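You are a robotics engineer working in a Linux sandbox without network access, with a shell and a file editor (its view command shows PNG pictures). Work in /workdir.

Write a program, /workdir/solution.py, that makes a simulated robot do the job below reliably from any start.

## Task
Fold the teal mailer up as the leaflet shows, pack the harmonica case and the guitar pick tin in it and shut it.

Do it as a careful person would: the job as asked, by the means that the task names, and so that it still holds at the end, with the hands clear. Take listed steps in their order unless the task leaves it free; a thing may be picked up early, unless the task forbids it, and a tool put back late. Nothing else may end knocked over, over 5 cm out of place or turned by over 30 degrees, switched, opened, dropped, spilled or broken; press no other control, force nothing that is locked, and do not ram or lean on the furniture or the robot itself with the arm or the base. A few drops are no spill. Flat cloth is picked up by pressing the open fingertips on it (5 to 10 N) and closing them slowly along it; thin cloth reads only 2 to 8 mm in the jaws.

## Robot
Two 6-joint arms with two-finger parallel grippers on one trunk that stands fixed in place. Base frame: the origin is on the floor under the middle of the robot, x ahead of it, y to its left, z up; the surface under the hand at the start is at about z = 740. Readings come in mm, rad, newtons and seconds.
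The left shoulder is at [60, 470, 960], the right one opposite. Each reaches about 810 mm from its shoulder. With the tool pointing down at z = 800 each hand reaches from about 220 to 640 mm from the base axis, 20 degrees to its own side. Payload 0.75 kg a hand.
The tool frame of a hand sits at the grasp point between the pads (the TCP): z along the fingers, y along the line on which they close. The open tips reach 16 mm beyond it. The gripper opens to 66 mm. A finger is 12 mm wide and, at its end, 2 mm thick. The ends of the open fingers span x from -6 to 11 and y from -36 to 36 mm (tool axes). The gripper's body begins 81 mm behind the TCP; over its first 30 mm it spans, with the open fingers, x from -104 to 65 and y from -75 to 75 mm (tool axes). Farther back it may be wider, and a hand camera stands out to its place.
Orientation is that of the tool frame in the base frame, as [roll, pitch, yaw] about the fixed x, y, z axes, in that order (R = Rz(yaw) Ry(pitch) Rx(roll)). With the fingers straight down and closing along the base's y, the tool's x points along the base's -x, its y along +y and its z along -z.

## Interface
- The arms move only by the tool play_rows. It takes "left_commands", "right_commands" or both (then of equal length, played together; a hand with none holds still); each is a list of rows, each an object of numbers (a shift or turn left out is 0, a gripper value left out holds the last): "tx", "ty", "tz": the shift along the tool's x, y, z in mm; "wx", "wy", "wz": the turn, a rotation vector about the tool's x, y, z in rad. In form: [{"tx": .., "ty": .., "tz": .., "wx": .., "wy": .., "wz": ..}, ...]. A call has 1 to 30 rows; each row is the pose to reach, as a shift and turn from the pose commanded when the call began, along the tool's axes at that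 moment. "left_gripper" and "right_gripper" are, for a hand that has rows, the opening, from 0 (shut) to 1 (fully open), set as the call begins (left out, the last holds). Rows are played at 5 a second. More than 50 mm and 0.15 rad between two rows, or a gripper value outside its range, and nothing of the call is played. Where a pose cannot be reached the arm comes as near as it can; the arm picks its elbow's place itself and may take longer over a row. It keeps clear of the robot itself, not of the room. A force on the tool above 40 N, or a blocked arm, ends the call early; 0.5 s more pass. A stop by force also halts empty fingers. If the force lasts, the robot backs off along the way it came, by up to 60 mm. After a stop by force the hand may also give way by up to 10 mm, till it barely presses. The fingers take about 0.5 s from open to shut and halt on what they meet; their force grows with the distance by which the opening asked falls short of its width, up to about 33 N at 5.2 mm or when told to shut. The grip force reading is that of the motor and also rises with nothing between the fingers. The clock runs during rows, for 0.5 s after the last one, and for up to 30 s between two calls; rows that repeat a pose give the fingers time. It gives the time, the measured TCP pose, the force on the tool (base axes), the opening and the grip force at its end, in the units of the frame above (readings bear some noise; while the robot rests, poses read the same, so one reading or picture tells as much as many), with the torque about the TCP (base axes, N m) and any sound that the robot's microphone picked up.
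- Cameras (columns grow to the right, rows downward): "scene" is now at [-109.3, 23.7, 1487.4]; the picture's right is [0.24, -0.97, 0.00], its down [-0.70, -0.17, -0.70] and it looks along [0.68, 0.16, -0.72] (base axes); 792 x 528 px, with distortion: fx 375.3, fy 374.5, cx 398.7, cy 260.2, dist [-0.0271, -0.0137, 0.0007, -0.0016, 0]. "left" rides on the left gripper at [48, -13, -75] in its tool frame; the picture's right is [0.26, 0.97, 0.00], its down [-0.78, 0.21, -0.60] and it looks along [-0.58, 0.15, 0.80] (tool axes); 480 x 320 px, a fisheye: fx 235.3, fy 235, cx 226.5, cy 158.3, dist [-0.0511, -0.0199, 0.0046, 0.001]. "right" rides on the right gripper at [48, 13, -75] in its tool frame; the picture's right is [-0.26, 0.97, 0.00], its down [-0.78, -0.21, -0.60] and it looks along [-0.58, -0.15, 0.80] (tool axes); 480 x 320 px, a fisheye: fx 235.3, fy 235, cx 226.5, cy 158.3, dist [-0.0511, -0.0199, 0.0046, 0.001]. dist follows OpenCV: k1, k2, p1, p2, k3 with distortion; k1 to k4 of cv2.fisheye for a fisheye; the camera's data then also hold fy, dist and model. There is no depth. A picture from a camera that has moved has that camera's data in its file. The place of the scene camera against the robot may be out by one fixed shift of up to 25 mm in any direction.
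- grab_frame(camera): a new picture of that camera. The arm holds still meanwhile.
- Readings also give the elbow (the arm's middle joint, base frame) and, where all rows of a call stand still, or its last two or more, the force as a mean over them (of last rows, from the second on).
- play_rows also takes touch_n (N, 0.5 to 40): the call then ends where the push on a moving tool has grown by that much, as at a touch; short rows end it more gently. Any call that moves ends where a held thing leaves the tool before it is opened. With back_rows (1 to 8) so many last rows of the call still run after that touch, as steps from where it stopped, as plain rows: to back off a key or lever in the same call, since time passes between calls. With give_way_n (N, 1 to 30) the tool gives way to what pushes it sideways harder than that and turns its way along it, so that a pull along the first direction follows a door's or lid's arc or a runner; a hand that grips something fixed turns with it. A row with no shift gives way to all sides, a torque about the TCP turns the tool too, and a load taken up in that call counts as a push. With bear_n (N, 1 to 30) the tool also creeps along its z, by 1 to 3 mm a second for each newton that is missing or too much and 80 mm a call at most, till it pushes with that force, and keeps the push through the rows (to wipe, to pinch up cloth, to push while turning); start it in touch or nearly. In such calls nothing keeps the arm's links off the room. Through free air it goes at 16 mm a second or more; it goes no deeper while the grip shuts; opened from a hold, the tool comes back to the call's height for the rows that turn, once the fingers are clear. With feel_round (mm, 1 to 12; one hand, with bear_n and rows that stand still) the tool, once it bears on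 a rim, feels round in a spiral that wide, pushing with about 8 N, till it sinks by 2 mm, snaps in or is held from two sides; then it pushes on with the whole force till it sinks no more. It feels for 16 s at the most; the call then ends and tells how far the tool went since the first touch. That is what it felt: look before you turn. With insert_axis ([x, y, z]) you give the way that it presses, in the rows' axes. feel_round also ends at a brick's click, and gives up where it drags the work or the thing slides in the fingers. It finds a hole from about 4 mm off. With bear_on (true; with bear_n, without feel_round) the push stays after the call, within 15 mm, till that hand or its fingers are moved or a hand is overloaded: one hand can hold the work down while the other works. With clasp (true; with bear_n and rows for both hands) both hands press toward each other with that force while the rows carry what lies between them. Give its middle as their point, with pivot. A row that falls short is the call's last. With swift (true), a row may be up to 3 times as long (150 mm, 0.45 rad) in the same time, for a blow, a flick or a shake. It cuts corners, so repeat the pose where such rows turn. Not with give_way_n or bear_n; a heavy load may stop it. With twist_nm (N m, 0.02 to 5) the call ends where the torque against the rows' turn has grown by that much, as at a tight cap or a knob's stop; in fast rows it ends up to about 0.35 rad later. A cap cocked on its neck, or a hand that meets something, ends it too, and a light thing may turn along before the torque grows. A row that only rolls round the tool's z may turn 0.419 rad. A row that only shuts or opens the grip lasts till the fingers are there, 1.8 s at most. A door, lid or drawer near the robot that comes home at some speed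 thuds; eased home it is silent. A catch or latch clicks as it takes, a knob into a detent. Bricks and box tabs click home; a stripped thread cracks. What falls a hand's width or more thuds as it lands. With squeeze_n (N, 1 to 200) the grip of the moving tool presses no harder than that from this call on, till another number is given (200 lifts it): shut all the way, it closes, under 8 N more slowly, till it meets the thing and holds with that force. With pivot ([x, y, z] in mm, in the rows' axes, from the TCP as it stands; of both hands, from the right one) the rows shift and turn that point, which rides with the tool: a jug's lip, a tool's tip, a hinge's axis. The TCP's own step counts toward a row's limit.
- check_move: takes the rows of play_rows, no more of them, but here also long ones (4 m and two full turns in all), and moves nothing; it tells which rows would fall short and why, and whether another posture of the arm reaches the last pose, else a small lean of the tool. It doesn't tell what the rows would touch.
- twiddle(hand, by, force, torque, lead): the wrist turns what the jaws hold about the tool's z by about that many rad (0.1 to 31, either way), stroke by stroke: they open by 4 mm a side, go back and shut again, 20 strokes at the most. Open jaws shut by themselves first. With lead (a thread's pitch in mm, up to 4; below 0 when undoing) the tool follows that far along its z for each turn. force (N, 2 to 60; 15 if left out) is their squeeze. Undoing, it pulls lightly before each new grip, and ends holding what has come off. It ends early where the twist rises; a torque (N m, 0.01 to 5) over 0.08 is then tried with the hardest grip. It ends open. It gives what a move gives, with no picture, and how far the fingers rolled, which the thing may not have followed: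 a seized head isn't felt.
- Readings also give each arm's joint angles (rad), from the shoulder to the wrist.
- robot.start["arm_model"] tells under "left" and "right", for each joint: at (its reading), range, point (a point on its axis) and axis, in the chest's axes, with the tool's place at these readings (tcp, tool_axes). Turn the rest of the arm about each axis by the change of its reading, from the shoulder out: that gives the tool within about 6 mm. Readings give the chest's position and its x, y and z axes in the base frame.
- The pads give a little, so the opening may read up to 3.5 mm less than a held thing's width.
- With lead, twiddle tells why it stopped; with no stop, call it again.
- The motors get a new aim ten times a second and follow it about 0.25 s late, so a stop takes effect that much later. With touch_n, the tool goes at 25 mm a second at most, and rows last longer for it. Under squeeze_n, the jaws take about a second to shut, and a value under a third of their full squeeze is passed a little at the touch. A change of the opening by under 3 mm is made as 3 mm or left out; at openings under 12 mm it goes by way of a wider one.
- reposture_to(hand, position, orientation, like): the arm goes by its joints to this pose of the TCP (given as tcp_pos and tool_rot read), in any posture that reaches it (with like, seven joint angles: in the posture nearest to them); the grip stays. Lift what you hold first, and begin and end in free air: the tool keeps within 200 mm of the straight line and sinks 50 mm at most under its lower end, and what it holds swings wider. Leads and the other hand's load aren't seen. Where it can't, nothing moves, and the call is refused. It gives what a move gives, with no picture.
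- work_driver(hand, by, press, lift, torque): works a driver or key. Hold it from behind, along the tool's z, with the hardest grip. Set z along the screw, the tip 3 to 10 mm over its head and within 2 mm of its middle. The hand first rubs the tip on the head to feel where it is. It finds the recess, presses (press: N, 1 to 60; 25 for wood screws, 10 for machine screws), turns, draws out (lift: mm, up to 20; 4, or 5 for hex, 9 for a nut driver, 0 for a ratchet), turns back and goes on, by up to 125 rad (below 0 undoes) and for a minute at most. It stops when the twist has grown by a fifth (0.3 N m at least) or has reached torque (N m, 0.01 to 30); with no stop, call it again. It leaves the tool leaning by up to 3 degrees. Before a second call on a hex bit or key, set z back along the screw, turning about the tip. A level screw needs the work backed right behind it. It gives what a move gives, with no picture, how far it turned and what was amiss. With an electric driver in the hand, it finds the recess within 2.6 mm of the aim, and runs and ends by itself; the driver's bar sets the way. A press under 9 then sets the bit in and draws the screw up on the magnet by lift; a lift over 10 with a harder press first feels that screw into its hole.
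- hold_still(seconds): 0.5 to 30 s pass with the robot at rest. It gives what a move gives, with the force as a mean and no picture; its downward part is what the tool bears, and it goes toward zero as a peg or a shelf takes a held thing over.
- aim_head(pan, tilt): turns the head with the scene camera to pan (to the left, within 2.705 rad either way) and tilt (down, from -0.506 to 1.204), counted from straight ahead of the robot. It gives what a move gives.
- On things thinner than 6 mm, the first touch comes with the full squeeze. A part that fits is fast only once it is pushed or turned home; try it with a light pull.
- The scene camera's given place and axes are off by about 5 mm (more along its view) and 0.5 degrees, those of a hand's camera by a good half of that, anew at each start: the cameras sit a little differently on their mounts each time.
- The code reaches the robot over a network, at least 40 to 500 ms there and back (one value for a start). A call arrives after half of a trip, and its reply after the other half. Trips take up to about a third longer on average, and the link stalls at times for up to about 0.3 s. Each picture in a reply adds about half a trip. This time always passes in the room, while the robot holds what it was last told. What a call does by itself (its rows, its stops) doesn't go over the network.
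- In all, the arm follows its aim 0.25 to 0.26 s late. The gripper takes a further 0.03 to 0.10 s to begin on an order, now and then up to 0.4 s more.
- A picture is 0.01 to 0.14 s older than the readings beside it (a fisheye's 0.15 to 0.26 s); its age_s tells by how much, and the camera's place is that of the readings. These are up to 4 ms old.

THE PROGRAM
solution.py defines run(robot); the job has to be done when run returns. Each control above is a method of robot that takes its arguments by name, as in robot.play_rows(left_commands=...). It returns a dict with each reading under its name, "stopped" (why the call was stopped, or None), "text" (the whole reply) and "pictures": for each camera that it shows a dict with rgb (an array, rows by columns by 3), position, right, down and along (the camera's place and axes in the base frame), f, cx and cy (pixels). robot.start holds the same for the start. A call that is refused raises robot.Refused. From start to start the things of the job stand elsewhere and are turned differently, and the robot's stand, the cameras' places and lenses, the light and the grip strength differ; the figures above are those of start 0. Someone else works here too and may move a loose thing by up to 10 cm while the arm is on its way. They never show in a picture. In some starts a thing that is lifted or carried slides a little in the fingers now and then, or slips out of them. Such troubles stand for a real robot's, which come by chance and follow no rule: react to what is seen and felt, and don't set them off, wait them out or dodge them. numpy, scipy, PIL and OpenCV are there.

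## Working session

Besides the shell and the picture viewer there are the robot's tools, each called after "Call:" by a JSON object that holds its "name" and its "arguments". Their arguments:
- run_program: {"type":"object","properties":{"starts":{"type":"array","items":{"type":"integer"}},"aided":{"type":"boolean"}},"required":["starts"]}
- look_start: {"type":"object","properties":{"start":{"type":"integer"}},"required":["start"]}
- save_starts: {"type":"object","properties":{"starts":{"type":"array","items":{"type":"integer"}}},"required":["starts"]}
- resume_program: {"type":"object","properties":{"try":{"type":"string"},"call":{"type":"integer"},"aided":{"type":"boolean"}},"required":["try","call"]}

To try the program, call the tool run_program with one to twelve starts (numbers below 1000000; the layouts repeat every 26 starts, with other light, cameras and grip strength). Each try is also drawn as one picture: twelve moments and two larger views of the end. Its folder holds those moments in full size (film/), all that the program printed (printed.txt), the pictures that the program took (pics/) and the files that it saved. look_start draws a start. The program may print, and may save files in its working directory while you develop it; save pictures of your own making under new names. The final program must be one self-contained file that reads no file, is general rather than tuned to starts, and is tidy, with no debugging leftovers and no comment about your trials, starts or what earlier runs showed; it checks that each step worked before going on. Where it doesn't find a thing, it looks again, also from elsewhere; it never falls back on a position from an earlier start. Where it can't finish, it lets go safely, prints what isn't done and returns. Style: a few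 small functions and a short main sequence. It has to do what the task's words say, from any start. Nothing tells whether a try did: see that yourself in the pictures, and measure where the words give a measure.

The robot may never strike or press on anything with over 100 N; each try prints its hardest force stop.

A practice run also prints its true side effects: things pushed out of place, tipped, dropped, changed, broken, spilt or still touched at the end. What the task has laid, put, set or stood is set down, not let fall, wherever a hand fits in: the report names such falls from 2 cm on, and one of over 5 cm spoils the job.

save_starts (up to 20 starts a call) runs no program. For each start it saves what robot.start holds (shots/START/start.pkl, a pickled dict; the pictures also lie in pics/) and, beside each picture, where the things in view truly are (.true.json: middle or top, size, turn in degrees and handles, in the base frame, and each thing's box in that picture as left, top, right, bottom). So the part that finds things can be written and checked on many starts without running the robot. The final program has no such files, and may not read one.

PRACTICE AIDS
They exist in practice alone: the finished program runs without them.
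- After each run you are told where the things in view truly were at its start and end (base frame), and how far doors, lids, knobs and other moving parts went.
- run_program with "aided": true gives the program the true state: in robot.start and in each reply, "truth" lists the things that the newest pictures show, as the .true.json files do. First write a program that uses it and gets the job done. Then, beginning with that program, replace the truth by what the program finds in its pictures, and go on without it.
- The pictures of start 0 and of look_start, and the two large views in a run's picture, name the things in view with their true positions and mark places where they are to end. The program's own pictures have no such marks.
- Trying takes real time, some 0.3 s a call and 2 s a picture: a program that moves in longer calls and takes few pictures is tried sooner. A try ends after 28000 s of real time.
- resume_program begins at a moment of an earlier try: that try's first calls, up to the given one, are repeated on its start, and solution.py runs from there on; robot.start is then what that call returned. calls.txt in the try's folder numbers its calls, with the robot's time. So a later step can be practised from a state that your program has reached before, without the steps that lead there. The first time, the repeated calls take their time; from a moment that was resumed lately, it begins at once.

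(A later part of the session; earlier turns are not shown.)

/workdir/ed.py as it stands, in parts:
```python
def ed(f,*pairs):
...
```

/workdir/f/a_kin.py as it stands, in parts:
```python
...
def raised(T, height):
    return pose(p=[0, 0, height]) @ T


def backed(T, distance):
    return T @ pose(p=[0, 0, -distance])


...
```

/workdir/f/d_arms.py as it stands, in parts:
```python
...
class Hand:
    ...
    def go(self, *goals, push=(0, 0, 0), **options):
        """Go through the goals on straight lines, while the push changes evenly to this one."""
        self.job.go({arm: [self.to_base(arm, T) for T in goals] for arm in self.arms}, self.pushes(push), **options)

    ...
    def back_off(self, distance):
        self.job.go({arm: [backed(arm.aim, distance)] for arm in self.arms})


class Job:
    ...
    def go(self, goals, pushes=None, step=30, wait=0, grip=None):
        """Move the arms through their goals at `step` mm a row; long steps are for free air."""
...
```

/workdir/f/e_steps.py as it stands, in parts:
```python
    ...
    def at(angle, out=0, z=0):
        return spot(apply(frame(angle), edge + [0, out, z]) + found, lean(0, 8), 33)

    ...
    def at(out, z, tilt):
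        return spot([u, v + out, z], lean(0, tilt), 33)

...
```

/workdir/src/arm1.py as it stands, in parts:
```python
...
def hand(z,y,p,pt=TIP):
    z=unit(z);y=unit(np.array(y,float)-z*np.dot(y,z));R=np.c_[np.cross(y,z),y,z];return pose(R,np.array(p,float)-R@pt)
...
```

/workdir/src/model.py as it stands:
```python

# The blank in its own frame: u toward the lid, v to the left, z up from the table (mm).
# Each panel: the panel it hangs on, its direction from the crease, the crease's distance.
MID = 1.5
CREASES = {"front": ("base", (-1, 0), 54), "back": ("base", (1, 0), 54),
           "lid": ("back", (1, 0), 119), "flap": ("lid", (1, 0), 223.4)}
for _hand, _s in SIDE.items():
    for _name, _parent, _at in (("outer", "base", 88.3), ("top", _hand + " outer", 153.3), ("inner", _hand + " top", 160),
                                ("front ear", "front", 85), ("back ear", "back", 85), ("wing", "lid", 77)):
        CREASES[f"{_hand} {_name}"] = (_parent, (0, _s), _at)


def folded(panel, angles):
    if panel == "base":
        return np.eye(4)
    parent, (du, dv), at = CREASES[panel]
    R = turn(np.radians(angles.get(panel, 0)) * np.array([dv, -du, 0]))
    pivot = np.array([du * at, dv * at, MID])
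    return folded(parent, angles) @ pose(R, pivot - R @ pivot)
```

```bash
cd /workdir && cat f/a_kin.py f/b_model.py f/c_vision.py
```

```text
"""Fold the teal mailer, pack the harmonica case and the pick tin, and shut it."""
import re

import cv2
import numpy as np
from scipy.spatial.transform import Rotation

# ---------------------------------------------------------------- geometry (mm)

SIDE = {"left": 1, "right": -1}
OTHER = {"left": "right", "right": "left"}
TABLE = 740.0


def turn(vector):
    return cv2.Rodrigues(np.asarray(vector, float))[0]


def about(axis, angle):
    return turn(angle * np.eye(3)["xyz".index(axis)])


def pose(R=np.eye(3), p=(0, 0, 0)):
    T = np.eye(4)
    T[:3, :3], T[:3, 3] = R, p
    return T


def on_table(x, y, yaw):
    return pose(about("z", yaw), [x, y, TABLE])


def inv(T):
    return pose(T[:3, :3].T, -T[:3, :3].T @ T[:3, 3])


def apply(T, points):
    return np.asarray(points, float) @ T[:3, :3].T + T[:3, 3]


def raised(T, height):
    return pose(p=[0, 0, height]) @ T


def backed(T, distance):
    return T @ pose(p=[0, 0, -distance])


def unit(v):
    return v / (np.linalg.norm(v, axis=-1, keepdims=True) + 1e-9)


def twist(A, B):
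    """The shift and rotation vector from A to B, along A's axes."""
    D = inv(A) @ B
    return np.r_[D[:3, 3], Rotation.from_matrix(D[:3, :3]).as_rotvec()]


def moved(T, by):
    return T @ pose(turn(by[3:]), by[:3])


def subdivided(starts, goals, limits):
    """Paths of equal length from the starts through the goals, in steps within the limits (mm, rad)."""
    paths = {key: [start] for key, start in zip(goals, starts)}
    for stage in zip(*goals.values()):
        legs = np.array([twist(path[-1], goal) for path, goal in zip(paths.values(), stage)])
        count = 1 + int((np.linalg.norm(legs.reshape(-1, 2, 3), axis=2) / limits).max())
        for path, leg in zip(paths.values(), legs):
            path += [moved(path[-1], leg * (k + 1) / count) for k in range(count)]
    return {key: path[1:] for key, path in paths.items()}


def sind(degrees):
    return np.sin(np.radians(degrees))


def cosd(degrees):
    return np.cos(np.radians(degrees))


def steps(start, end, size=5):
    return np.linspace(start, end, int(abs(end - start) / size) + 2)[1:]


# ---------------------------------------------------------------- arm kinematics

SHOULDER = np.array([60.0, 470.0, 960.0])
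UPPER_ARM, UPPER_BEND, FOREARM, HAND = 305.94, 0.1974, 300.0, 199.7
JOINT_RANGE = np.array([[-3.05, -1.81, 0.04, -3.05, -1.83, -3.05], [3.05, 1.22, 3.10, 3.05, 2.19, 3.05]])
TOOL_ON_WRIST = about("y", np.pi / 2)
EASY_WRIST = np.array([0, 0, 0, 0, 0.6, 0])
TIP = np.array([3.0, 0, 16])


def forward(s, q):
    """Tool pose, and the places of shoulder, elbow and wrist, for the arm on side s."""
    shoulder = SHOULDER * [1, s, 1]
    R = about("z", -s * q[0])
    elbow = shoulder + UPPER_ARM * R @ [np.sin(q[1] + UPPER_BEND), 0, np.cos(q[1] + UPPER_BEND)]
    R = R @ about("y", q[1] + q[2] - np.pi / 2)
    wrist = elbow + FOREARM * R[:, 0]
    R = R @ about("x", -s * q[3]) @ about("y", q[4]) @ about("x", -s * q[5])
    return pose(R @ TOOL_ON_WRIST, wrist + HAND * R[:, 0]), shoulder, elbow, wrist


def inverse(s, T, near):
    """The joint angles closest to `near` that put the tool at T, or None."""
    d = T[:3, 3] - HAND * T[:3, 2] - SHOULDER * [1, s, 1]
    reach = np.linalg.norm(d)
    if not 120 < reach < UPPER_ARM + FOREARM - 1:
        return None
    azimuth = np.arctan2(d[1], d[0])
    lean = np.arccos(d[2] / reach) - np.arccos((UPPER_ARM**2 + reach**2 - FOREARM**2) / (2 * UPPER_ARM * reach))
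    bend = np.arccos((reach**2 - UPPER_ARM**2 - FOREARM**2) / (2 * UPPER_ARM * FOREARM))
    M = (about("z", azimuth) @ about("y", lean + bend - np.pi / 2)).T @ T[:3, :3] @ TOOL_ON_WRIST.T
    postures = [np.array([-s * azimuth, lean - UPPER_BEND, bend + UPPER_BEND,
                          -s * np.arctan2(flip * M[1, 0], -flip * M[2, 0]), flip * np.arccos(np.clip(M[0, 0], -1, 1)),
                          -s * np.arctan2(flip * M[0, 1], flip * M[0, 2])]) for flip in (1, -1)]
    q = min(postures, key=lambda q: np.abs(q - near).sum())
    return q if (JOINT_RANGE[0] < q).all() and (q < JOINT_RANGE[1]).all() else None


def jacobian(s, q, point):
    """How a point of the tool moves with each joint."""
    T, shoulder, elbow, wrist = forward(s, q)
    across, fore = about("z", -s * q[0])[:, 1], unit(wrist - elbow)
    axes = [[0, 0, -s], across, across, -s * fore, turn(-s * q[3] * fore) @ across, -s * T[:3, 2]]
    return np.cross(axes, apply(T, point) - np.array([shoulder, shoulder, elbow, wrist, wrist, wrist])).T


# ---------------------------------------------------------------- the mailer
# Its frame lies under the middle of the base: u toward the lid, v to the left, z up.
# Crease angles are in degrees, 0 on the flat blank, positive toward the inside.

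MID = 1.5  # half the card's thickness


def blank_panels():
    """For each panel: the panel it hangs on, its direction from the crease, the crease's distance, its outline."""
    def whole(half):
        return half + [(u, -v) for u, v in half[::-1]]

    panels = {"base": (None, (0, 0), 0, whole([(-54, 88.3), (54, 88.3)])),
              "front": ("base", (-1, 0), 54, whole([(-107, 4), (-118, 11), (-118, 85), (-54, 85)])),
              "back": ("base", (1, 0), 54, whole([(54, 85), (119, 85)])),
              "lid": ("back", (1, 0), 119, whole([(119, 77), (223.4, 77)])),
              "flap": ("lid", (1, 0), 223.4, whole([(223.4, 72.1), (264, 72.1), (276.5, 66.5), (282, 55)]))}
    ear = [(57.5, 85), (57.5, 134), (101.3, 134), (115.2, 110), (116.4, 85)]
    for hand, s in SIDE.items():
        for name, parent, crease, outline in (
                ("outer", "base", 88.3, [(-55.2, 88.3), (-55.2, 153.3), (55.2, 153.3), (55.2, 88.3)]),
                ("top", hand + " outer", 153.3, [(-51, 153.3), (-50.7, 160), (50.7, 160), (51, 153.3)]),
                ("inner", hand + " top", 160, [(-50.7, 160), (-48, 223.2), (48, 223.2), (50.7, 160)]),
                ("back ear", "back", 85, ear),
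                ("front ear", "front", 85, [(-u, v) for u, v in ear[::-1]]),
                ("wing", "lid", 77, [(122, 77), (123.3, 86.7), (140, 112.7), (166, 132.4), (198.7, 132.4), (217.5, 77)])):
            panels[f"{hand} {name}"] = (parent, (0, s), crease, [(u, s * v) for u, v in outline[::s]])
    return panels


PANELS = blank_panels()
NAMES = list(PANELS)
LOCKED = {"outer": 90, "top": 90, "inner": 90, "front ear": 90, "back ear": 90}
SPRUNG = {"outer": 50, "top": 48, "inner": 62}


def with_side(angles, side, state):
    return {**angles, **{f"{side} {panel}": angle for panel, angle in state.items()}}


def is_locked(angles, name):
    """Whether this crease belongs to a side wall whose tabs are home."""
    side, _, panel = name.partition(" ")
    return panel in LOCKED and angles[side + " inner"] + angles[side + " top"] > 170


def folded(angles):
    """For each panel, the move from its place in the flat blank to its place at these crease angles."""
    frames = {"base": np.eye(4)}
    for name in NAMES[1:]:
        parent, (du, dv), crease, _ = PANELS[name]
        R = turn(np.radians(angles.get(name, 0)) * np.array([dv, -du, 0]))
        pivot = np.array([du * crease, dv * crease, MID])
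        frames[name] = frames[parent] @ pose(R, pivot - R @ pivot)
    return frames


class Outline:
    """Sample points along the panels' borders, and which of them show as edges of the teal."""

    def __init__(self):
        self.map = np.full((600, 600), 255, np.uint8)
        rows = []
        for index, name in enumerate(NAMES):
            corners = np.array(PANELS[name][3], float)
            cv2.fillPoly(self.map, [np.round(corners + 300).astype(np.int32)], index)
            for a, b in zip(corners, np.roll(corners, -1, 0)):
                count, (du, dv) = max(1, int(np.linalg.norm(b - a) / 6)), unit(b - a)
                rows += [[*(a + (b - a) * (k + 0.5) / count), MID, -dv, du, 0, index] for k in range(count)]
        rows = np.array(rows)
        self.points, self.outward, self.panel = rows[:, :3], rows[:, 3:6], rows[:, 6].astype(int)
        self.cut = self.panel_at(self.points + 2.5 * self.outward) == 255

    def panel_at(self, points):
        cells = np.clip(points[..., :2] + 300.5, 0, 599).astype(int)
        return self.map[cells[..., 1], cells[..., 0]]

    def place(self, frames, which, points):
        """Where these samples are once their panels are folded."""
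        T = np.array(list(frames.values()))[self.panel[which]]
        return np.einsum("nij,nj->ni", T[:, :3, :3], points) + T[:, :3, 3]

    def depth(self, frames, eye, rays):
        """How far each ray goes until it meets card."""
        nearest = np.full(len(rays), np.inf)
        for index, T in enumerate(frames.values()):
            start, along = apply(inv(T), eye), rays @ T[:3, :3]
            t = (MID - start[2]) / (along[:, 2] + 1e-9)
            hit = (t > 0) & (self.panel_at(start + t[:, None] * along) == index)
            nearest[hit] = np.minimum(nearest[hit], t[hit])
        return nearest

    def seen_from(self, frames, eye):
        """The samples where teal ends against the room or a brown cut edge: index, point, outward way."""
        sight = self.points - np.array([apply(inv(T), eye) for T in frames.values()])[self.panel]
        away = unit(np.cross(np.cross(self.outward, [0, 0, 1]), sight))
        away *= np.sign((away * self.outward).sum(1))[:, None]
        points = self.points + MID * np.where(self.cut[:, None], -np.sign(sight) * [0, 0, 1], away)
        rays, past = (self.place(frames, slice(None), points + gap * away) - eye for gap in (0, 6))
        shown = self.depth(frames, eye, unit(rays)) > np.linalg.norm(rays, axis=1) - 4
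        against_room = np.isinf(self.depth(frames, eye, unit(past))) & (np.abs(unit(sight)[:, 2]) > 0.1)
        brown = self.cut & ((unit(sight) * self.outward).sum(1) < -0.3)
        which = np.flatnonzero(shown & (against_room | brown))
        return which, points[which], away[which]


OUTLINE = Outline()


# ---------------------------------------------------------------- seeing

class View:
    """A picture, balanced on the robot's grey, with its camera's lens and place."""

    def __init__(self, picture):
        self.lens = picture
        self.place = pose(Rotation.from_matrix(np.c_[picture["right"], picture["down"], picture["along"]]).as_matrix(),
                          picture["position"])
        rgb = cv2.GaussianBlur(picture["rgb"].astype(np.float32), (0, 0), 0.6) + 6
        low = rgb[-len(rgb) // 3::2, ::2].reshape(-1, 3)
        low = low[(low.min(1) > 20) & (low.max(1) < 1.4 * low.min(1))]
        grey = np.median(low[low[:, 1] <= np.percentile(low[:, 1], 60)], 0)
        self.rgb = rgb * (grey.mean() / grey)
        red, cyan = self.rgb[..., 0], self.rgb[..., 1:].mean(-1)
        teal = np.log(cyan / red)
        not_robot = (teal < -0.12) | (red > 1.8 * grey.mean())
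        self.maps = np.dstack([cyan - red, teal, not_robot]).astype(np.float32)

    def project(self, points):
        """Pixels of points given in the camera's frame; far off the picture where the lens doesn't see them."""
        x, y, z = np.moveaxis(points, -1, 0)
        k, r = self.lens["dist"], np.hypot(x, y) + 1e-9
        angle = np.arctan2(r, z)
        if self.lens["model"] == "fisheye":
            scale = angle * np.polyval([*k[::-1], 1], angle**2) / r
            a, b = x * scale, y * scale
        else:
            x, y, r2 = x / z, y / z, (r / z)**2
            scale = np.polyval([k[4], k[1], k[0], 1], r2)
            a = x * scale + 2 * k[2] * x * y + k[3] * (r2 + 2 * x * x)
            b = y * scale + 2 * k[3] * x * y + k[2] * (r2 + 2 * y * y)
        a = a + 9 * (angle > 1.1)
        return np.stack([self.lens["f"] * a + self.lens["cx"], self.lens["fy"] * b + self.lens["cy"]], -1)

    def sample(self, image, points):
        """The image's values at a 2-D array of base-frame points."""
        return cv2.remap(image, self.project(apply(inv(self.place), points)).astype(np.float32), None, cv2.INTER_LINEAR)

    def edges(self, T, frames, reach):
        """Match the mailer (T: its frame in the camera's) to teal's edges within `reach` mm of its outline.

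        Gives the samples found, their points, edge pixels and normals,
        and for every sample a verdict: 1 where teal fades as it should, -1 where it plainly doesn't, else 0.
        """
        which, points, away = OUTLINE.seen_from(frames, inv(T)[:3, 3])
        along = np.cross(OUTLINE.outward[which], [0, 0, 1])
        at, beyond, ahead = (self.project(apply(T, OUTLINE.place(frames, which, points + d))) for d in (0, away, along))
        normal = unit(ahead - at) @ [[0, 1], [-1, 0]]
        scale = (normal * (beyond - at)).sum(1)[:, None]
        normal, reach = normal * np.sign(scale), np.clip(reach * np.abs(scale), 1.5, 1.2 * reach)
        offsets = np.arange(-reach.max() - 3, reach.max() + 3.5, 0.5)
        lines = (at[:, None] + normal[:, None] * offsets.clip(-reach - 2.5, reach + 2.5)[..., None]).astype(np.float32)
        chroma, teal, not_robot = np.moveaxis(cv2.remap(self.maps, lines, None, cv2.INTER_LINEAR), -1, 0)
        edge = (teal[:, :-10] > 0.4) & (teal[:, :-10] - teal[:, 7:-3] > 0.3) & (not_robot[:, 7:-3] + not_robot[:, 10:] > 0.5)
        drop = (chroma[:, 3:-7] - chroma[:, 7:-3]) / (np.abs(chroma[:, :-10]) + 20)
        strength = edge * np.minimum(drop, 0.6 + 0.1 * drop) * (1 - 0.6 * (offsets[5:-5] / reach)**2)
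        strength[np.abs(offsets[5:-5]) > reach] = 0
        found = strength.max(1) > 0.1
        first = strength.argmax(1)[found]
        profile = np.minimum.accumulate(np.take_along_axis(chroma[found], first[:, None] + np.arange(11), 1), 1)
        level = (profile[:, :1] + np.maximum(profile[:, -1:], profile[:, -1:] / 2)) / 2
        crossing = offsets[first] + 0.5 * np.clip((profile[:, :-1] - level) / (1e-6 - np.diff(profile)), 0, 1).sum(1)
        fades = (teal.max(1) > 0.4) & (teal.clip(0.1) < 0.7 * np.maximum.accumulate(teal, 1)).any(1)
        verdicts = np.zeros(len(OUTLINE.cut))
        verdicts[which] = np.where(fades, 1, -1) * (((teal < 0.25) & (not_robot < 0.5)).mean(1) < 0.3)
        return which[found], points[found], at[found] + normal[found] * crossing[:, None], normal[found], verdicts


def fit_edges(views, model, x, sigma, reaches):
    """Adjust x, trusted to sigma, until model(x) = (mailer frame in each camera, crease angles) fits the views."""
    def misfit(z):
        places, angles = model(x + z * sigma)
        frames = folded(angles)
        return np.concatenate([((view.project(apply(T, OUTLINE.place(frames, which, points))) - pixels) * normals).sum(1)
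                               for view, T, (which, points, pixels, normals, _) in zip(views, places, matches)])

    z = np.zeros(len(x))
    for reach in reaches:
        places, angles = model(x + z * sigma)
        matches = [view.edges(T, folded(angles), reach) for view, T in zip(views, places)]
        error = misfit(z)
        J = np.stack([(misfit(z + 0.01 * e) - error) / 0.01 for e in np.eye(len(z))], 1)
        J[np.abs(J).max(1) > 1000] = 0
        step, spread = np.zeros(len(z)), 0.4 + reach / 10
        for width in (4, 2, 1, 1):
            weighted = J.T / ((2 * spread)**2 + (2 * (error + J @ step) / width)**2)
            step = -np.linalg.solve(weighted @ J + np.eye(len(z)), weighted @ error + z)
        z += step
    return x + z * sigma


def support(views, place, angles, samples=True):
    """How many of these outline samples the views confirm, and how many they contradict."""
    verdicts = np.array([view.edges(inv(view.place) @ on_table(*place), folded(angles), 3.5)[-1] for view in views]) * samples
    return np.array([(verdicts > 0).sum(), (verdicts < 0).sum()])


def search_mailer(view, angles, yaw):
    """Its rough place (x, y, yaw): where on the table its shape covers the most teal."""
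    inner = np.flatnonzero(OUTLINE.panel_at(OUTLINE.points - 5 * OUTLINE.outward) == OUTLINE.panel)[::3]
    points = OUTLINE.place(folded(angles), inner, (OUTLINE.points - 5 * OUTLINE.outward)[inner])
    is_teal = (view.maps[..., 1] > 0.4) & (np.abs(np.log(view.rgb[..., 1] / view.rgb[..., 2])) < 0.2)
    evidence = cv2.GaussianBlur(np.where(is_teal, 1, -view.maps[..., 2]).astype(np.float32), (0, 0), 2)
    best = np.array([380, 0, yaw])
    for span in ([220, 300, 1.3], [30, 30, 0.2]):
        grid = np.linspace(best - span, best + span, 21)
        shifts = np.array([(x, y, TABLE) for x in grid[:, 0] for y in grid[:, 1]])
        scores = [view.sample(evidence, shifts[:, None] + points @ about("z", a).T).mean(1) for a in grid[:, 2]]
        a, xy = np.unravel_index(np.argmax(scores), np.shape(scores))
        best = np.r_[shifts[xy, :2], grid[a, 2]]
    return best


def fit_mailer(views, place, angles, reaches):
    """Its exact place and crease angles, from rough ones."""
    def model(x):
        return [inv(view.place) @ on_table(*x[:3]) for view in views], dict(zip(NAMES[1:], x[3:]))

    guess = [angles[name] for name in NAMES[1:]]
    doubt = [0 if is_locked(angles, name) else 1 if abs(angles[name]) < 3 else 8 for name in NAMES[1:]]
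    x = fit_edges(views, model, np.r_[place, guess], np.r_[15, 15, 0.1, doubt], reaches)
    return x[:3], model(x)[1]


def scan_crease(views, place, angles, name, doubtful):
    """The angle of one crease: the expected one, unless the views clearly support another."""
    panels = [index for index, panel in enumerate(NAMES) if name in (panel, PANELS[panel][0])]
    samples = OUTLINE.cut & np.isin(OUTLINE.panel, panels)
    if is_locked(angles, name) or not doubtful and support(views, place, angles, samples) @ [1, -1] > -5:
        return angles[name]
    best = max([angles[name], *range(-60, 115, 6)],
               key=lambda a: support(views, place, {**angles, name: a}, samples) @ [1, -0.5] - min(9, abs(a - angles[name]) / 3))
    return max([angles[name], best], key=lambda a: support(views, place, {**angles, name: a}) @ [1, -1])


def track_mailer(views, place, angles, doubtful):
    """Its place and crease angles now, from the expected ones."""
    place, angles = fit_mailer(views, fit_mailer(views, place, angles, (22, 18, 14, 10, 7))[0], angles, (9, 6, 4, 3))
    for side in SIDE:
        if angles[side + " inner"] + angles[side + " top"] > 80:
            angles = max((with_side(angles, side, state) for state in (LOCKED, SPRUNG)),
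                         key=lambda option: support(views, place, option) @ [1, -1])
    for name in dict.fromkeys([*doubtful, *NAMES[1:]]):
        angles[name] = scan_crease(views, place, angles, name, name in doubtful)
    return fit_mailer(views, place, angles, (6, 4, 3))


def fit_robot(scene, shots, place):
    """Joint offsets, camera errors and the flat blank's place, from shots (hand, joint angles, view) of it."""
    def model(x):
        blank, arms = on_table(*x[:3]), dict(zip(SIDE, x[9:].reshape(2, 2, 6)))
        cameras = [moved(forward(SIDE[hand], q + arms[hand][0])[0] @ mount, arms[hand][1])
                   for (hand, q, _), mount in zip(shots, mounts)]
        return [inv(C) @ blank for C in [moved(scene.place, x[3:9])] + cameras], {}

    mounts = [inv(forward(SIDE[hand], q)[0]) @ view.place for hand, q, view in shots]
    arm = [0.008, 0.008, 0.008, 0.025, 0.025, 0.025, 2.5, 2.5, 2.5, 0.004, 0.004, 0.004]
    sigma = np.array([20, 20, 0.05] + [12] * 3 + [0.008] * 3 + arm * 2)
    x = fit_edges([scene] + [view for _, _, view in shots], model, np.r_[place, np.zeros(30)], sigma,
                  (50, 35, 20, 12, 7, 4, 3))
    arms = dict(zip(SIDE, x[9:].reshape(2, 2, 6)))
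    return x[:3], {hand: arms[hand][0] for hand in SIDE}, {"scene": x[3:9], **{hand: arms[hand][1] for hand in SIDE}}


def is_red(r, g, b):
    return r > 1.5 * g


def is_yellow(r, g, b):
    return (g > 1.75 * b) & (r < 1.3 * g)


ITEMS = {"harmonica case": (is_red, (108, 40, 22)), "guitar pick tin": (is_yellow, (72, 46, 18))}


def find_item(view, name, floor=TABLE):
    """The item's place (x, y, yaw of its long side), or None: a patch of its colour that has its footprint."""
    coloured, (length, width, height) = ITEMS[name]
    mask = coloured(*np.moveaxis(view.rgb, -1, 0)).astype(np.uint8)
    for patch in cv2.findContours(cv2.morphologyEx(mask, cv2.MORPH_CLOSE, np.ones((3, 3))),
                                  cv2.RETR_EXTERNAL, cv2.CHAIN_APPROX_SIMPLE)[0]:
        cv2.fillPoly(mask, [patch], 1)
    cells = np.dstack(np.meshgrid(np.arange(120, 680), np.arange(-650, 650), floor))
    footprint = np.minimum(*(view.sample(mask.astype(np.float32), cells + [0, 0, z]) for z in (2, height))) > 0.5
    matches = []
    for patch in cv2.findContours(footprint.astype(np.uint8), cv2.RETR_EXTERNAL, cv2.CHAIN_APPROX_SIMPLE)[0]:
        (x, y), sides, degrees = cv2.minAreaRect(patch)
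        misfit = max(abs(max(sides) - length), abs(min(sides) - width))
        if misfit < 10 and cv2.contourArea(patch) > 0.65 * length * width:
            matches.append((misfit, x + 120, y - 650, np.radians(degrees + 90 * (sides[0] < sides[1]))))
    return np.array(min(matches)[1:]) if matches else None


def find_packed(view, name, frame):
    """How far the item's colour spreads in the folded mailer (least u, greatest u, middle v), or None."""
    coloured, (length, width, height) = ITEMS[name]
    cells = np.dstack(np.meshgrid(np.arange(-52, 53), np.arange(-78, 79), 3 + height))
    mask = coloured(*np.moveaxis(view.sample(view.rgb, apply(frame, cells)), -1, 0)).astype(np.uint8)
    for patch in cv2.findContours(cv2.morphologyEx(mask, cv2.MORPH_CLOSE, np.ones((3, 3))),
                                  cv2.RETR_EXTERNAL, cv2.CHAIN_APPROX_SIMPLE)[0]:
        cv2.fillPoly(mask, [cv2.convexHull(patch)], 1)
    u, v, _ = cells[cv2.medianBlur(mask, 7) > 0].T
    return (*np.percentile(u, [1, 99]), np.median(v)) if len(u) > 0.2 * length * width else None


def free_depth(view):
    """How far ahead the table is clear in the middle, up to the white leaflet."""
    ahead = np.arange(480, 800, 4)
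    rgb = view.sample(view.rgb, np.dstack(np.meshgrid(ahead, np.arange(-90, 91, 6), TABLE)))
    white = (rgb.max(-1) < 1.25 * rgb.min(-1)) & (rgb.min(-1) > np.median(rgb[:, :20, 1]))
    return min(ahead[white.sum(0) > 4], default=ahead[-1])
```

```bash
cd /workdir && cat dry2.py; cat build; cat rep; cat tr; cat hist
```

```text
"dry run of the f/ build: python3 dry2.py starts... ; env ONLY=step prefix, ALL=1 also fingers"
import sys,os,numpy as np,dry
from dry import *
DEPTH=[704,612,668,668,660,660,732,660,676,660,640,700,676,660,688,712,688,700,636,712,700,712,648,660,628,664]
for n in map(int,sys.argv[1:]):
    g={'__name__':'x'};exec(compile(open('/workdir/solution.py').read(),'sol','exec'),g);m=Mock(n);Mock.rep={};Mock.last={};G=g['DEV']
    g['JOINT_STIFFNESS']*=1e6;g['TRACE']=('-',);g['MISHAPS']=0
    class P:
        @property
        def ang(s): return dict(G['job'].angles,**G.get('ang',{}))
    m.proxy=P();m.B=lambda:G['job'].frame
    T={t['name']:np.r_[t['centre'][:2],np.radians(t['yaw']+90)] for t in m.r['truth'] if 'yaw' in t and 'centre' in t}
    class V: place=np.eye(4)
    g['Job'].view=lambda s,c:V();g['search_mailer']=lambda *a:T['teal mailer'];g['support']=lambda *a:np.array([200,0])
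    g['fit_robot']=lambda s,sh,p:(p,dict.fromkeys(SIDE,np.zeros(6)),dict.fromkeys(['scene',*SIDE],np.zeros(6)))
    g['Job'].look=lambda j,*d:j.angles.update({'lid':-37,d[0]:68} if len(d)==1 and d[0].endswith('wing') else {'lid':-40,'back':84} if len(d)==1 and d[0].endswith('back ear') else {'back':89} if j.angles['left inner']==90 else {});g['free_depth']=lambda v:DEPTH[n];g['find_item']=lambda v,k,*a:T[k];m.check_move=lambda **k:dict(text='')
    g['fit_mailer']=lambda v,p,a,r:(p,a);seen=[]
    def fp(v,k,B):
        if np.linalg.norm(T[k][:2]-B[:2,3])<70: seen.append(k);return (-19,27,-32) if len(seen)<3 else (-43,0,-32)
    g['find_packed']=fp
    oldp=m.panels;m.panels=lambda *a:oldp(*a) if os.environ.get('PANELS') and G['step'].startswith(tuple(os.environ.get('ONLY','').split(','))) else 0
    old=m.play_rows;held={};where={}
    def play(**a):
        r=old(**a);r['time_s']=m.n
        for h,(k,v) in zip(SIDE,g['ITEMS'].items()):
            if h+'_gripper' in a:
                if a[h+'_gripper']==0:
                    if a.get('squeeze_n')==16: r['heard']='click '*4
                    if 18<a.get('squeeze_n',200)<25: held[h]=m.T[h][:2,3]-T[k][:2]
                    r[h+'_width']=m.r[h+'_width']=v[1][1] if h in held else 3
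                elif h in held: T[k]=np.r_[m.T[h][:2,3]-held.pop(h),T[k][2]]
        return r
    m.play_rows=play;g['pickle']=type('p',(),{'dump':lambda *a:0});g['open']=lambda *a:0;m.grab_frame=lambda camera:dict(pictures=m.start['pictures'])
    g['run'](m);W={e['t']:e for e in g['LOG'] if e['kind']=='move'}
    print('== start',n,m.n,'calls',m.rows,'rows',*[e['text'][-300:] for e in g['LOG'] if e['kind']=='note'])
    for k,v in m.rep.items():
        o={}
        for d,c in v:
            if c in W and W[c]['step'].startswith(tuple(os.environ.get('ONLY','').split(','))): o[W[c]['where']]=min(d,o.get(W[c]['where'],d))
        if o and (os.environ.get('PANELS') or '/' not in k) and 'sing' not in k: print('  ',k+':',' '.join('%s(%g)'%(a,round(b,2 if abs(b)<1 else 0)) for a,b in o.items()))
#!/bin/bash
# ./build [python settings]  -> dev build ; ./build final -> final build
cd /workdir
if [ "$1" == final ]; then cat f/[a-g]_*.py > solution.py; else (cat f/*.py; echo -e "$1") > solution.py; fi
python3 -m py_compile solution.py
#!/usr/bin/env python3
"./rep RUN [step prefix for detail] ; RUN like 040 or 040_start3"
import sys;sys.path.insert(0,'/workdir')
from vt import *
short=lambda k:''.join(w[0] for w in k.split()) if ' ' in k else k[:2].upper()
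def main(pat,det):
  for r in sorted(glob.glob('/workdir/runs/%s'%(pat if '_' in pat else pat+'*'))):
    L=pickle.load(open(r+'/log.pkl','rb'));print('==',r[14:],'t=%.0f'%L[-1]['t']);TA={};step=None;tp=None;shown={};worst=np.zeros(3)
    def changed():
        s=' '.join('%s %.0f'%(short(k),v) for k,v in TA.items() if abs(v-shown.get(k,0))>2.5);shown.update({k:v for k,v in TA.items() if abs(v-shown.get(k,0))>2.5});return s
    for i,e in enumerate(L):
        if e['kind']=='note': print('  !! %.0f'%e['t'],e['text'][-330:]);continue
        d=det and e['step'].startswith(det)
        if e['kind']=='pic':
            if e['truth']:
                TA.update(tangles(e['truth']));p=tplace(e['truth']);tp=tp if p is None else p
                if d and L[i-1]['kind']=='move' and p is not None:
                    t=[t for t in e['truth'] if t['name']=='teal mailer'][0]['tilt'];print('          ',dp(tp,e['place']).round(),'tilt %d'%t if t else '',changed())
        elif e['kind']=='look':
            now={}
            for x in L[i-3:i]:
                if x['kind']=='pic' and x['truth']: now.update(tangles(x['truth']))
            if tp is None: TA.update(e['angles']);err=np.zeros(3)
            else: err=dp(e['place'],tp)
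            bad=' '.join('%s %.0f(%.0f)'%(short(k),e['angles'][k],v) for k,v in now.items() if abs(e['angles'][k]-v)>(12 if k.endswith(('top','inner')) else 6));c=changed()
            if (d or not det) and (c or bad or d or np.abs(err-worst).max()>2.5): print('%4.0f %-22s'%(e['t'],e['step'].replace('the ','')),'%.0f %.0f %.0f'%(*e['place'][:2],np.degrees(e['place'][2])),'e%.0f,%.0f,%.0f'%tuple(err),'|',c,'| SEEN '+bad if bad else '','' if e['ok'] else 'LOST');worst=err
        elif d:
            B=on_table(*e['place']);prev=[x for x in L[:i] if x['kind']=='move'][-1:] or [e];s=''
            for h,a in e['arms'].items():
                b=prev[0]['arms'][h]
                if np.abs(a['aim']-b['aim']).max()>1e-6 or abs(a['width']-b['width'])>1 or np.abs(a['push']-b['push']).max()>.1:
                    m=[1,SIDE[h],1];f=lambda v:','.join('%.0f'%x for x in v)
                    s+=' %s %s lag %s F %s w%.1f'%(h[0],f(apply(inv(B)@a['tool'],TIP)*m),f((apply(a['aim'],TIP)-apply(a['tool'],TIP))@B[:3,:3]*m),f(np.array(e['reply'][h+'_contact_force'])@B[:3,:3]*m),a['width'])
            x=[l for l in e['reply']['text'].split('\n') if l and not l.startswith(('left_','right_','chest','head','time_s','stop','left j','right j'))]
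            print('  %4.0f %-14s'%(e['t'],e['where']),s,*x)
main(sys.argv[1],tuple(sys.argv[2:]))
#!/bin/bash
# ./tr RUN 'step prefix' 'regex on where' : compact trace
./rep "$1" "$2" | awk '/^ +\[/{printf " %s",$0;next}{printf "\n%s",$0}' | sed 's/  */ /g;s/\. /,/g;s/\.\]/]/' | grep -E "==|!!|${3:-.}" | cut -c1-210
#!/usr/bin/env python3
"./hist RUN crease... : true angle over time"
import sys;sys.path.insert(0,'/workdir')
from vt import *
for r in sorted(glob.glob('/workdir/runs/%s'%(sys.argv[1] if '_' in sys.argv[1] else sys.argv[1]+'*'))):
  L=pickle.load(open(r+'/log.pkl','rb'))
  for k in sys.argv[2:]:
    s='';last=0
    for e in L:
      if e['kind']=='pic' and e['truth']:
        a=tangles(e['truth']).get(k)
        if a is not None and abs(a-last)>.35: s+=' %d:%.1f'%(e['t'],a);last=a
    print(r[14:],k,s)
```

```bash
cd /workdir && cat dry.py | head -150; cat ed.py
```

```text
"kinematic dry run of solution.py: joint limits, wrist singularity, table / plate / other-arm clearance"
import pickle,sys,json,os,numpy as np
from scipy.spatial import cKDTree
exec(open('/workdir/src/kin.py').read())
a=open('/workdir/src/arm2.py').read();exec(a[a.index('def droop'):a.index('class Bot')])
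def boxpts(x,y,z,n=4): return np.array([(a,b,c) for a in np.linspace(*x,n) for b in np.linspace(*y,n) for c in np.linspace(*z,n)])
BODY=np.vstack([boxpts((-27,18),(-75,75),(-78,-97),6),boxpts((-104,-35),(-25,25),(-96,-132)),boxpts((20,62),(-25,25),(-73,-92),3),boxpts((-30,30),(-30,30),(-100,-230),4)])
def fingers(w): return np.array([(x,s*(w/2+y),z) for s in(1,-1) for z,xs,t in((-10,(-14,15),14),(-45,(-32,25),30),(-70,(-32,25),30)) for x in xs for y in(0,t)])
exec(open('/workdir/src/model.py').read())
import cv2
def rect(u0,u1,v0,v1): return [(u0,v0),(u1,v0),(u1,v1),(u0,v1)]
POLY={'base':rect(-54,54,-88,88),'front':rect(-118,-54,-85,85),'back':rect(54,119,-85,85),'lid':rect(119,223.4,-77,77),'flap':rect(223.4,282,-72,72)}
for _h,_s in SIDE.items():
    ear=[(57.5,85),(57.5,134),(101.5,134),(115.3,110),(116.5,85)]
    for n,p in (('outer',rect(-55.5,55.5,88.3,153.3)),('top',rect(-52,52,153.3,160)),('inner',rect(-51,51,160,225)),('back ear',ear),('front ear',[(-u,v) for u,v in ear]),('wing',[(123,77),(124.5,86),(141,112),(166,132),(199.5,132),(218,77)])): POLY[_h+' '+n]=[(u,v*_s) for u,v in p]
def sdist(poly,P):
    A=np.array(poly,float);E=np.roll(A,-1,0)-A;N=np.c_[E[:,1],-E[:,0]];N/=np.linalg.norm(N,axis=1)[:,None];N*=np.sign(((A-A.mean(0))*N).sum(1))[:,None]
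    d=((P[:,None,:2]-A)*N).sum(2).max(1);z=np.abs(P[:,2]-1.5)-1.5
    return np.where((d>0)&(z>0),np.hypot(d,z),np.maximum(d,z))
def dense(x,y,z,d=4): return np.stack(np.meshgrid(*[np.linspace(*r,int(abs(r[1]-r[0])/d)+2) for r in(x,y,z)]),-1).reshape(-1,3)
import functools
@functools.lru_cache(200)
def parts(h,w):
    s=SIDE[h];o={'rail':dense((-27,18),(-75,75),(-78,-97)),'d405':dense((-104,-35),(-22,22),(-96,-132),5),'cam':dense((25,60),(-s*28,s*2),(-73,-90)),'body':dense((-30,30),(-30,30),(-100,-230),7)}
    for f in(1,-1):
        P=[]
        for z in np.arange(6,-71,-3.):
            P.append(dense((np.interp(-z,[-16,45],[-3,-32]),np.interp(-z,[-16,45],[9,25])),(f*w/2,f*(w/2+np.interp(-z,[-16,45],[2,30]))),(z,z),4)[::2])
        o['f+' if f==s else 'f-']=np.vstack(P)
    return o
class Mock:
    proxy=None;last={};rep={};marks=[]
    def panels(s,h,t,w):
        if s.proxy is None: return
        A=s.proxy.ang;a={k:s.last.get(k,0)*(1-t)+v*t for k,v in A.items()};T=inv(s.B())@forward(SIDE[h],s.a[h]);key=(h,round(s.r[h+'_width']))
        if key not in s.cache: s.cache[key]=parts(*key)
        for n,poly in POLY.items():
            M=inv(folded(n,a))@T
            for k,P in s.cache[key].items():
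                if sdist(poly,apply(M,P.mean(0)[None]))[0]>100: continue
                d=sdist(poly,apply(M,P)).min();name='%s %s/%s'%(h[0],k,n.replace('left','l').replace('right','r'))
                if d<(0 if k[0]=='f' else 5) and not(k[0]=='f' and (n=='base' or s.a[h] is not None and forward(SIDE[h],s.a[h])[2,3]<755)): w.setdefault(name,[]).append((round(d),round(t,1)))
    cache={}
    def B(s):
        m=[t for t in s.r['truth'] if t['name']=='teal mailer'][0]
        if s.proxy is not None and 'moved' in s.proxy.__dict__:
            B=s.proxy.__dict__.pop('moved');m['centre']=[B[0,3],B[1,3],741];m['yaw']=np.degrees(np.arctan2(B[1,0],B[0,0]))-90
        return pose(rz(np.radians(m['yaw']+90)),list(m['centre'][:2])+[740])
    class Refused(Exception): pass
    def __init__(s,n):
        s.start=pickle.load(open('/workdir/shots/%d/start.pkl'%n,'rb'));s.r={k:v for k,v in s.start.items() if k!='pictures'}
        s.r['truth']=s.start['truth']=json.load(open('/workdir/shots/%d/pics/000_scene.true.json'%n))['things'];s.n=0
        s.T={h:pose(Rot.from_euler('xyz',s.r[h+'_tool_rot']).as_matrix(),s.r[h+'_tcp_pos']) for h in SIDE}
        s.q={h:np.delete(s.r[h+'_joint angles'],2) for h in SIDE};s.rows=0;s.a=dict(s.q)
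    def pts(s,h):
        T,sh,el,wr=forward(SIDE[h],s.a[h],True);return np.vstack([apply(T,np.vstack([BODY,fingers(s.r[h+'_width'])]))])
    def play_rows(s,**a):
        pw={};s.n+=1;T0=dict(s.T);hs=[h for h in SIDE if h+'_commands' in a];w={}
        def note(k,v,lim):
            if v<lim: w[k]=round(min(w.get(k,v),v),2)
        for h in hs:
            if h+'_gripper' in a: s.r[h+'_width']=66*a[h+'_gripper']
        for i in range(len(a[hs[0]+'_commands'])):
            s.rows+=1
            for h in hs:
                r=a[h+'_commands'][i];T=T0[h]@pose(turn([r.get(k,0) for k in('wx','wy','wz')]),[r.get(k,0) for k in('tx','ty','tz')])
                D=inv(s.T[h])@T;assert 'q' in r or np.linalg.norm(D[:3,3])<50 and np.linalg.norm(rotvec(D[:3,:3]))<.15,('row too long',s.n,i,h)
                q=r['q'] if 'q' in r else inverse(SIDE[h],T,s.q[h]);note(h[0]+' jump',-np.abs(q-s.q[h]).max(),-.3);s.q[h]=q;s.T[h]=T;sg,bd=droop(SIDE[h],q);s.a[h]=np.clip(s.a[h],q+sg-bd,q+sg+bd)
                note(h[0]+' limit%d'%np.minimum(q-Q_LOW,Q_HIGH-q).argmin(),np.minimum(q-Q_LOW,Q_HIGH-q).min(),.12);note(h[0]+' sing',abs(q[4])+('q' in r),.12);note(h[0]+' elbow',q[2]-UPPER_BEND,.45)
                P=s.pts(h);note(h[0]+' table',P[:,2].min()-740,6);m=P[:,0]<195
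                if m.any(): note(h[0]+' plate',P[m,2].min()-833,10)
            for h in SIDE: s.panels(h,(i+1)/len(a[hs[0]+'_commands']),pw)
            if cKDTree(s.pts('left')).query(s.pts('right'))[0].min()<60:
                PP={h:{k:apply(forward(SIDE[h],s.a[h]),P[::3]) for k,P in parts(h,s.r[h+'_width']).items()} for h in SIDE}
                for k,P in PP['left'].items():
                    tr=cKDTree(P)
                    for k2,Q in PP['right'].items(): note('hands %s-%s'%(k,k2),tr.query(Q,distance_upper_bound=30)[0].min(),28)
        if s.proxy: s.last=dict(s.proxy.ang)
        for k,v in pw.items():
            if os.environ.get('ALL') or k[2]!='f': s.rep.setdefault(k,[]).append((min(v)[0],s.n))
        for k,v in w.items(): s.rep.setdefault(k,[]).append((v,s.n))
        if os.environ.get('V'): print('   [call %d]'%s.n,{k:float(v) for k,v in w.items()},*[h[0]+str(s.q[h].round(1)) for h in hs])
        for h in hs:
            T=forward(SIDE[h],s.a[h]);s.r[h+'_tcp_pos']=list(T[:3,3]);s.r[h+'_tool_rot']=list(Rot.from_matrix(T[:3,:3]).as_euler('xyz'));s.r[h+'_joint angles']=list(np.insert(s.a[h],2,0))
        return dict(s.r,stopped=None,text='time_s')
    def hold_still(s,seconds): s.n+=1;return dict(s.r,stopped=None,text='time_s')
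    def reposture_to(s,hand,position,orientation,like=None):
        T=pose(Rot.from_euler('xyz',orientation).as_matrix(),position);a=s.q[hand];c=inverse(SIDE[hand],T,np.delete(like,2));rows=[];n=max(2,int(np.abs(c-a).max()/.04),int(np.linalg.norm(T[:3,3]-s.T[hand][:3,3])/20))
        for i in range(n):
            D=inv(s.T[hand])@forward(SIDE[hand],a+(c-a)*(i+1)/n);rows.append(dict(zip(('tx','ty','tz','wx','wy','wz'),np.r_[D[:3,3],rotvec(D[:3,:3])]),q=a+(c-a)*(i+1)/n))
        return s.play_rows(**{hand+'_commands':rows})
    def aim_head(s,**k): s.n+=1;return dict(s.r,stopped=None,text='time_s')
    def grab_frame(s,camera): s.n+=1;s.B();return dict(pictures=s.start['pictures'],truth=s.r['truth'])
if __name__=='__main__':
    g={'__name__':'x'};exec(open('/workdir/solution.py').read(),g);g['dump']=lambda:0
    if not os.environ.get('V'): g['print']=lambda *a,**k:(Mock.marks.append('%s:%d'%(a[0].strip().replace(' ','_'),m.n)) if a[1:2]==('',) else 0)
    m=Mock(int(sys.argv[1]) if len(sys.argv)>1 else 0);g['STIFF']=g['STIFF']*1e6
    try: g['run'](m)
    finally:
        for k,v in m.rep.items():
            c=[n for _,n in v];r=[];
            for n in c:
                if r and n-r[-1][1]<=3: r[-1][1]=n
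                else: r.append([n,n])
            print('REP %s:'%k,' '.join('%d-%d(%g)'%(*x,min(d for d,n in v if x[0]<=n<=x[1])) for x in r))
        print('REP marks',' '.join(m.marks))
    print('ok',m.n,'calls',m.rows,'rows')
def ed(f,*pairs):
    f='/workdir/f/'+f+'.py';s=open(f).read()
    for a,b in zip(pairs[::2],pairs[1::2]):
        if '…' in a:
            x,y=a.split('…');assert s.count(x)==1,(x,s.count(x));i=s.index(x);j=s.index(y,i+len(x));s=s[:i]+b+s[j:]
        else:
            assert s.count(a)==1,(a,s.count(a));s=s.replace(a,b)
    open(f,'w').write(s)
```

```bash
cd /workdir && python3 - <<'E'
from ed import ed
ed('e_steps','''    hand.go(at(65, 98, 40), step=5)
    hand.back_off(60)
''','''    hand.go(at(65, 98, 40), step=5)
    hand.go(backed(at(65, 98, 40), 20), raised(backed(at(50, 98, 40), 25), 60), step=19)
''')
E
./build "MISHAPS=2;TRACE=('fold the side','seat','push','tuck','press')" && (PANELS=1 ALL=1 ONLY="tuck the flap,press" python3 dry2.py 0 & python3 dry2.py 7; wait)
```

```text
The mailer is packed and shut.
== start 7 453 calls 5299 rows
   hands rail-d405: flick:17(24)
   l table: get_under:10(5) raise_wall:13(4) raise_wall:15(2) fold_ear:18(4) fold_ear:19(4) fold_ear:21(3) fold_ear:23(5) fold_ear:24(5) fold_ear:25(6)
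   l jump: get_under:8(-0.32) fold_sides:13(-0.34) fold_sides:32(-0.34)
   hands f+-rail: bend:14(25) bend:17(25)
   hands f--rail: bend:14(20) bend:17(21)
   r table: fold_ear:17(1) fold_ear:18(0.69) fold_ear:19(0.69) fold_ear:21(-0.67) fold_ear:23(4) fold_ear:24(4) fold_ear:25(5) fold_ear:31(6) fold_ear:32(6) get_under:10(5)
   r jump: fold_sides:13(-0.34) fold_sides:32(-0.34)
   hands rail-rail: fold_sides:16(26) fold_sides:22(26) fold_sides:23(26) fold_sides:29(26) fold_sides:30(27)
The mailer is packed and shut.
== start 0 441 calls 5176 rows
   l f-/flap: tuck_flap:17(-1) tuck_flap:19(-1) tuck_flap:20(-1) tuck_flap:22(-1) press_lid:5(-1) press_lid:6(-1) press_lid:9(-1)
   l f+/lid: tuck_flap:20(-1) press_lid:5(-1) press_lid:6(-1) press_lid:9(-1)
   l f+/flap: tuck_flap:20(-1) tuck_flap:22(-1) press_lid:5(-1) press_lid:6(-1)
   l cam/flap: tuck_flap:20(3)
   l f-/lid: press_lid:5(-1) press_lid:6(0) press_lid:9(-1)
```

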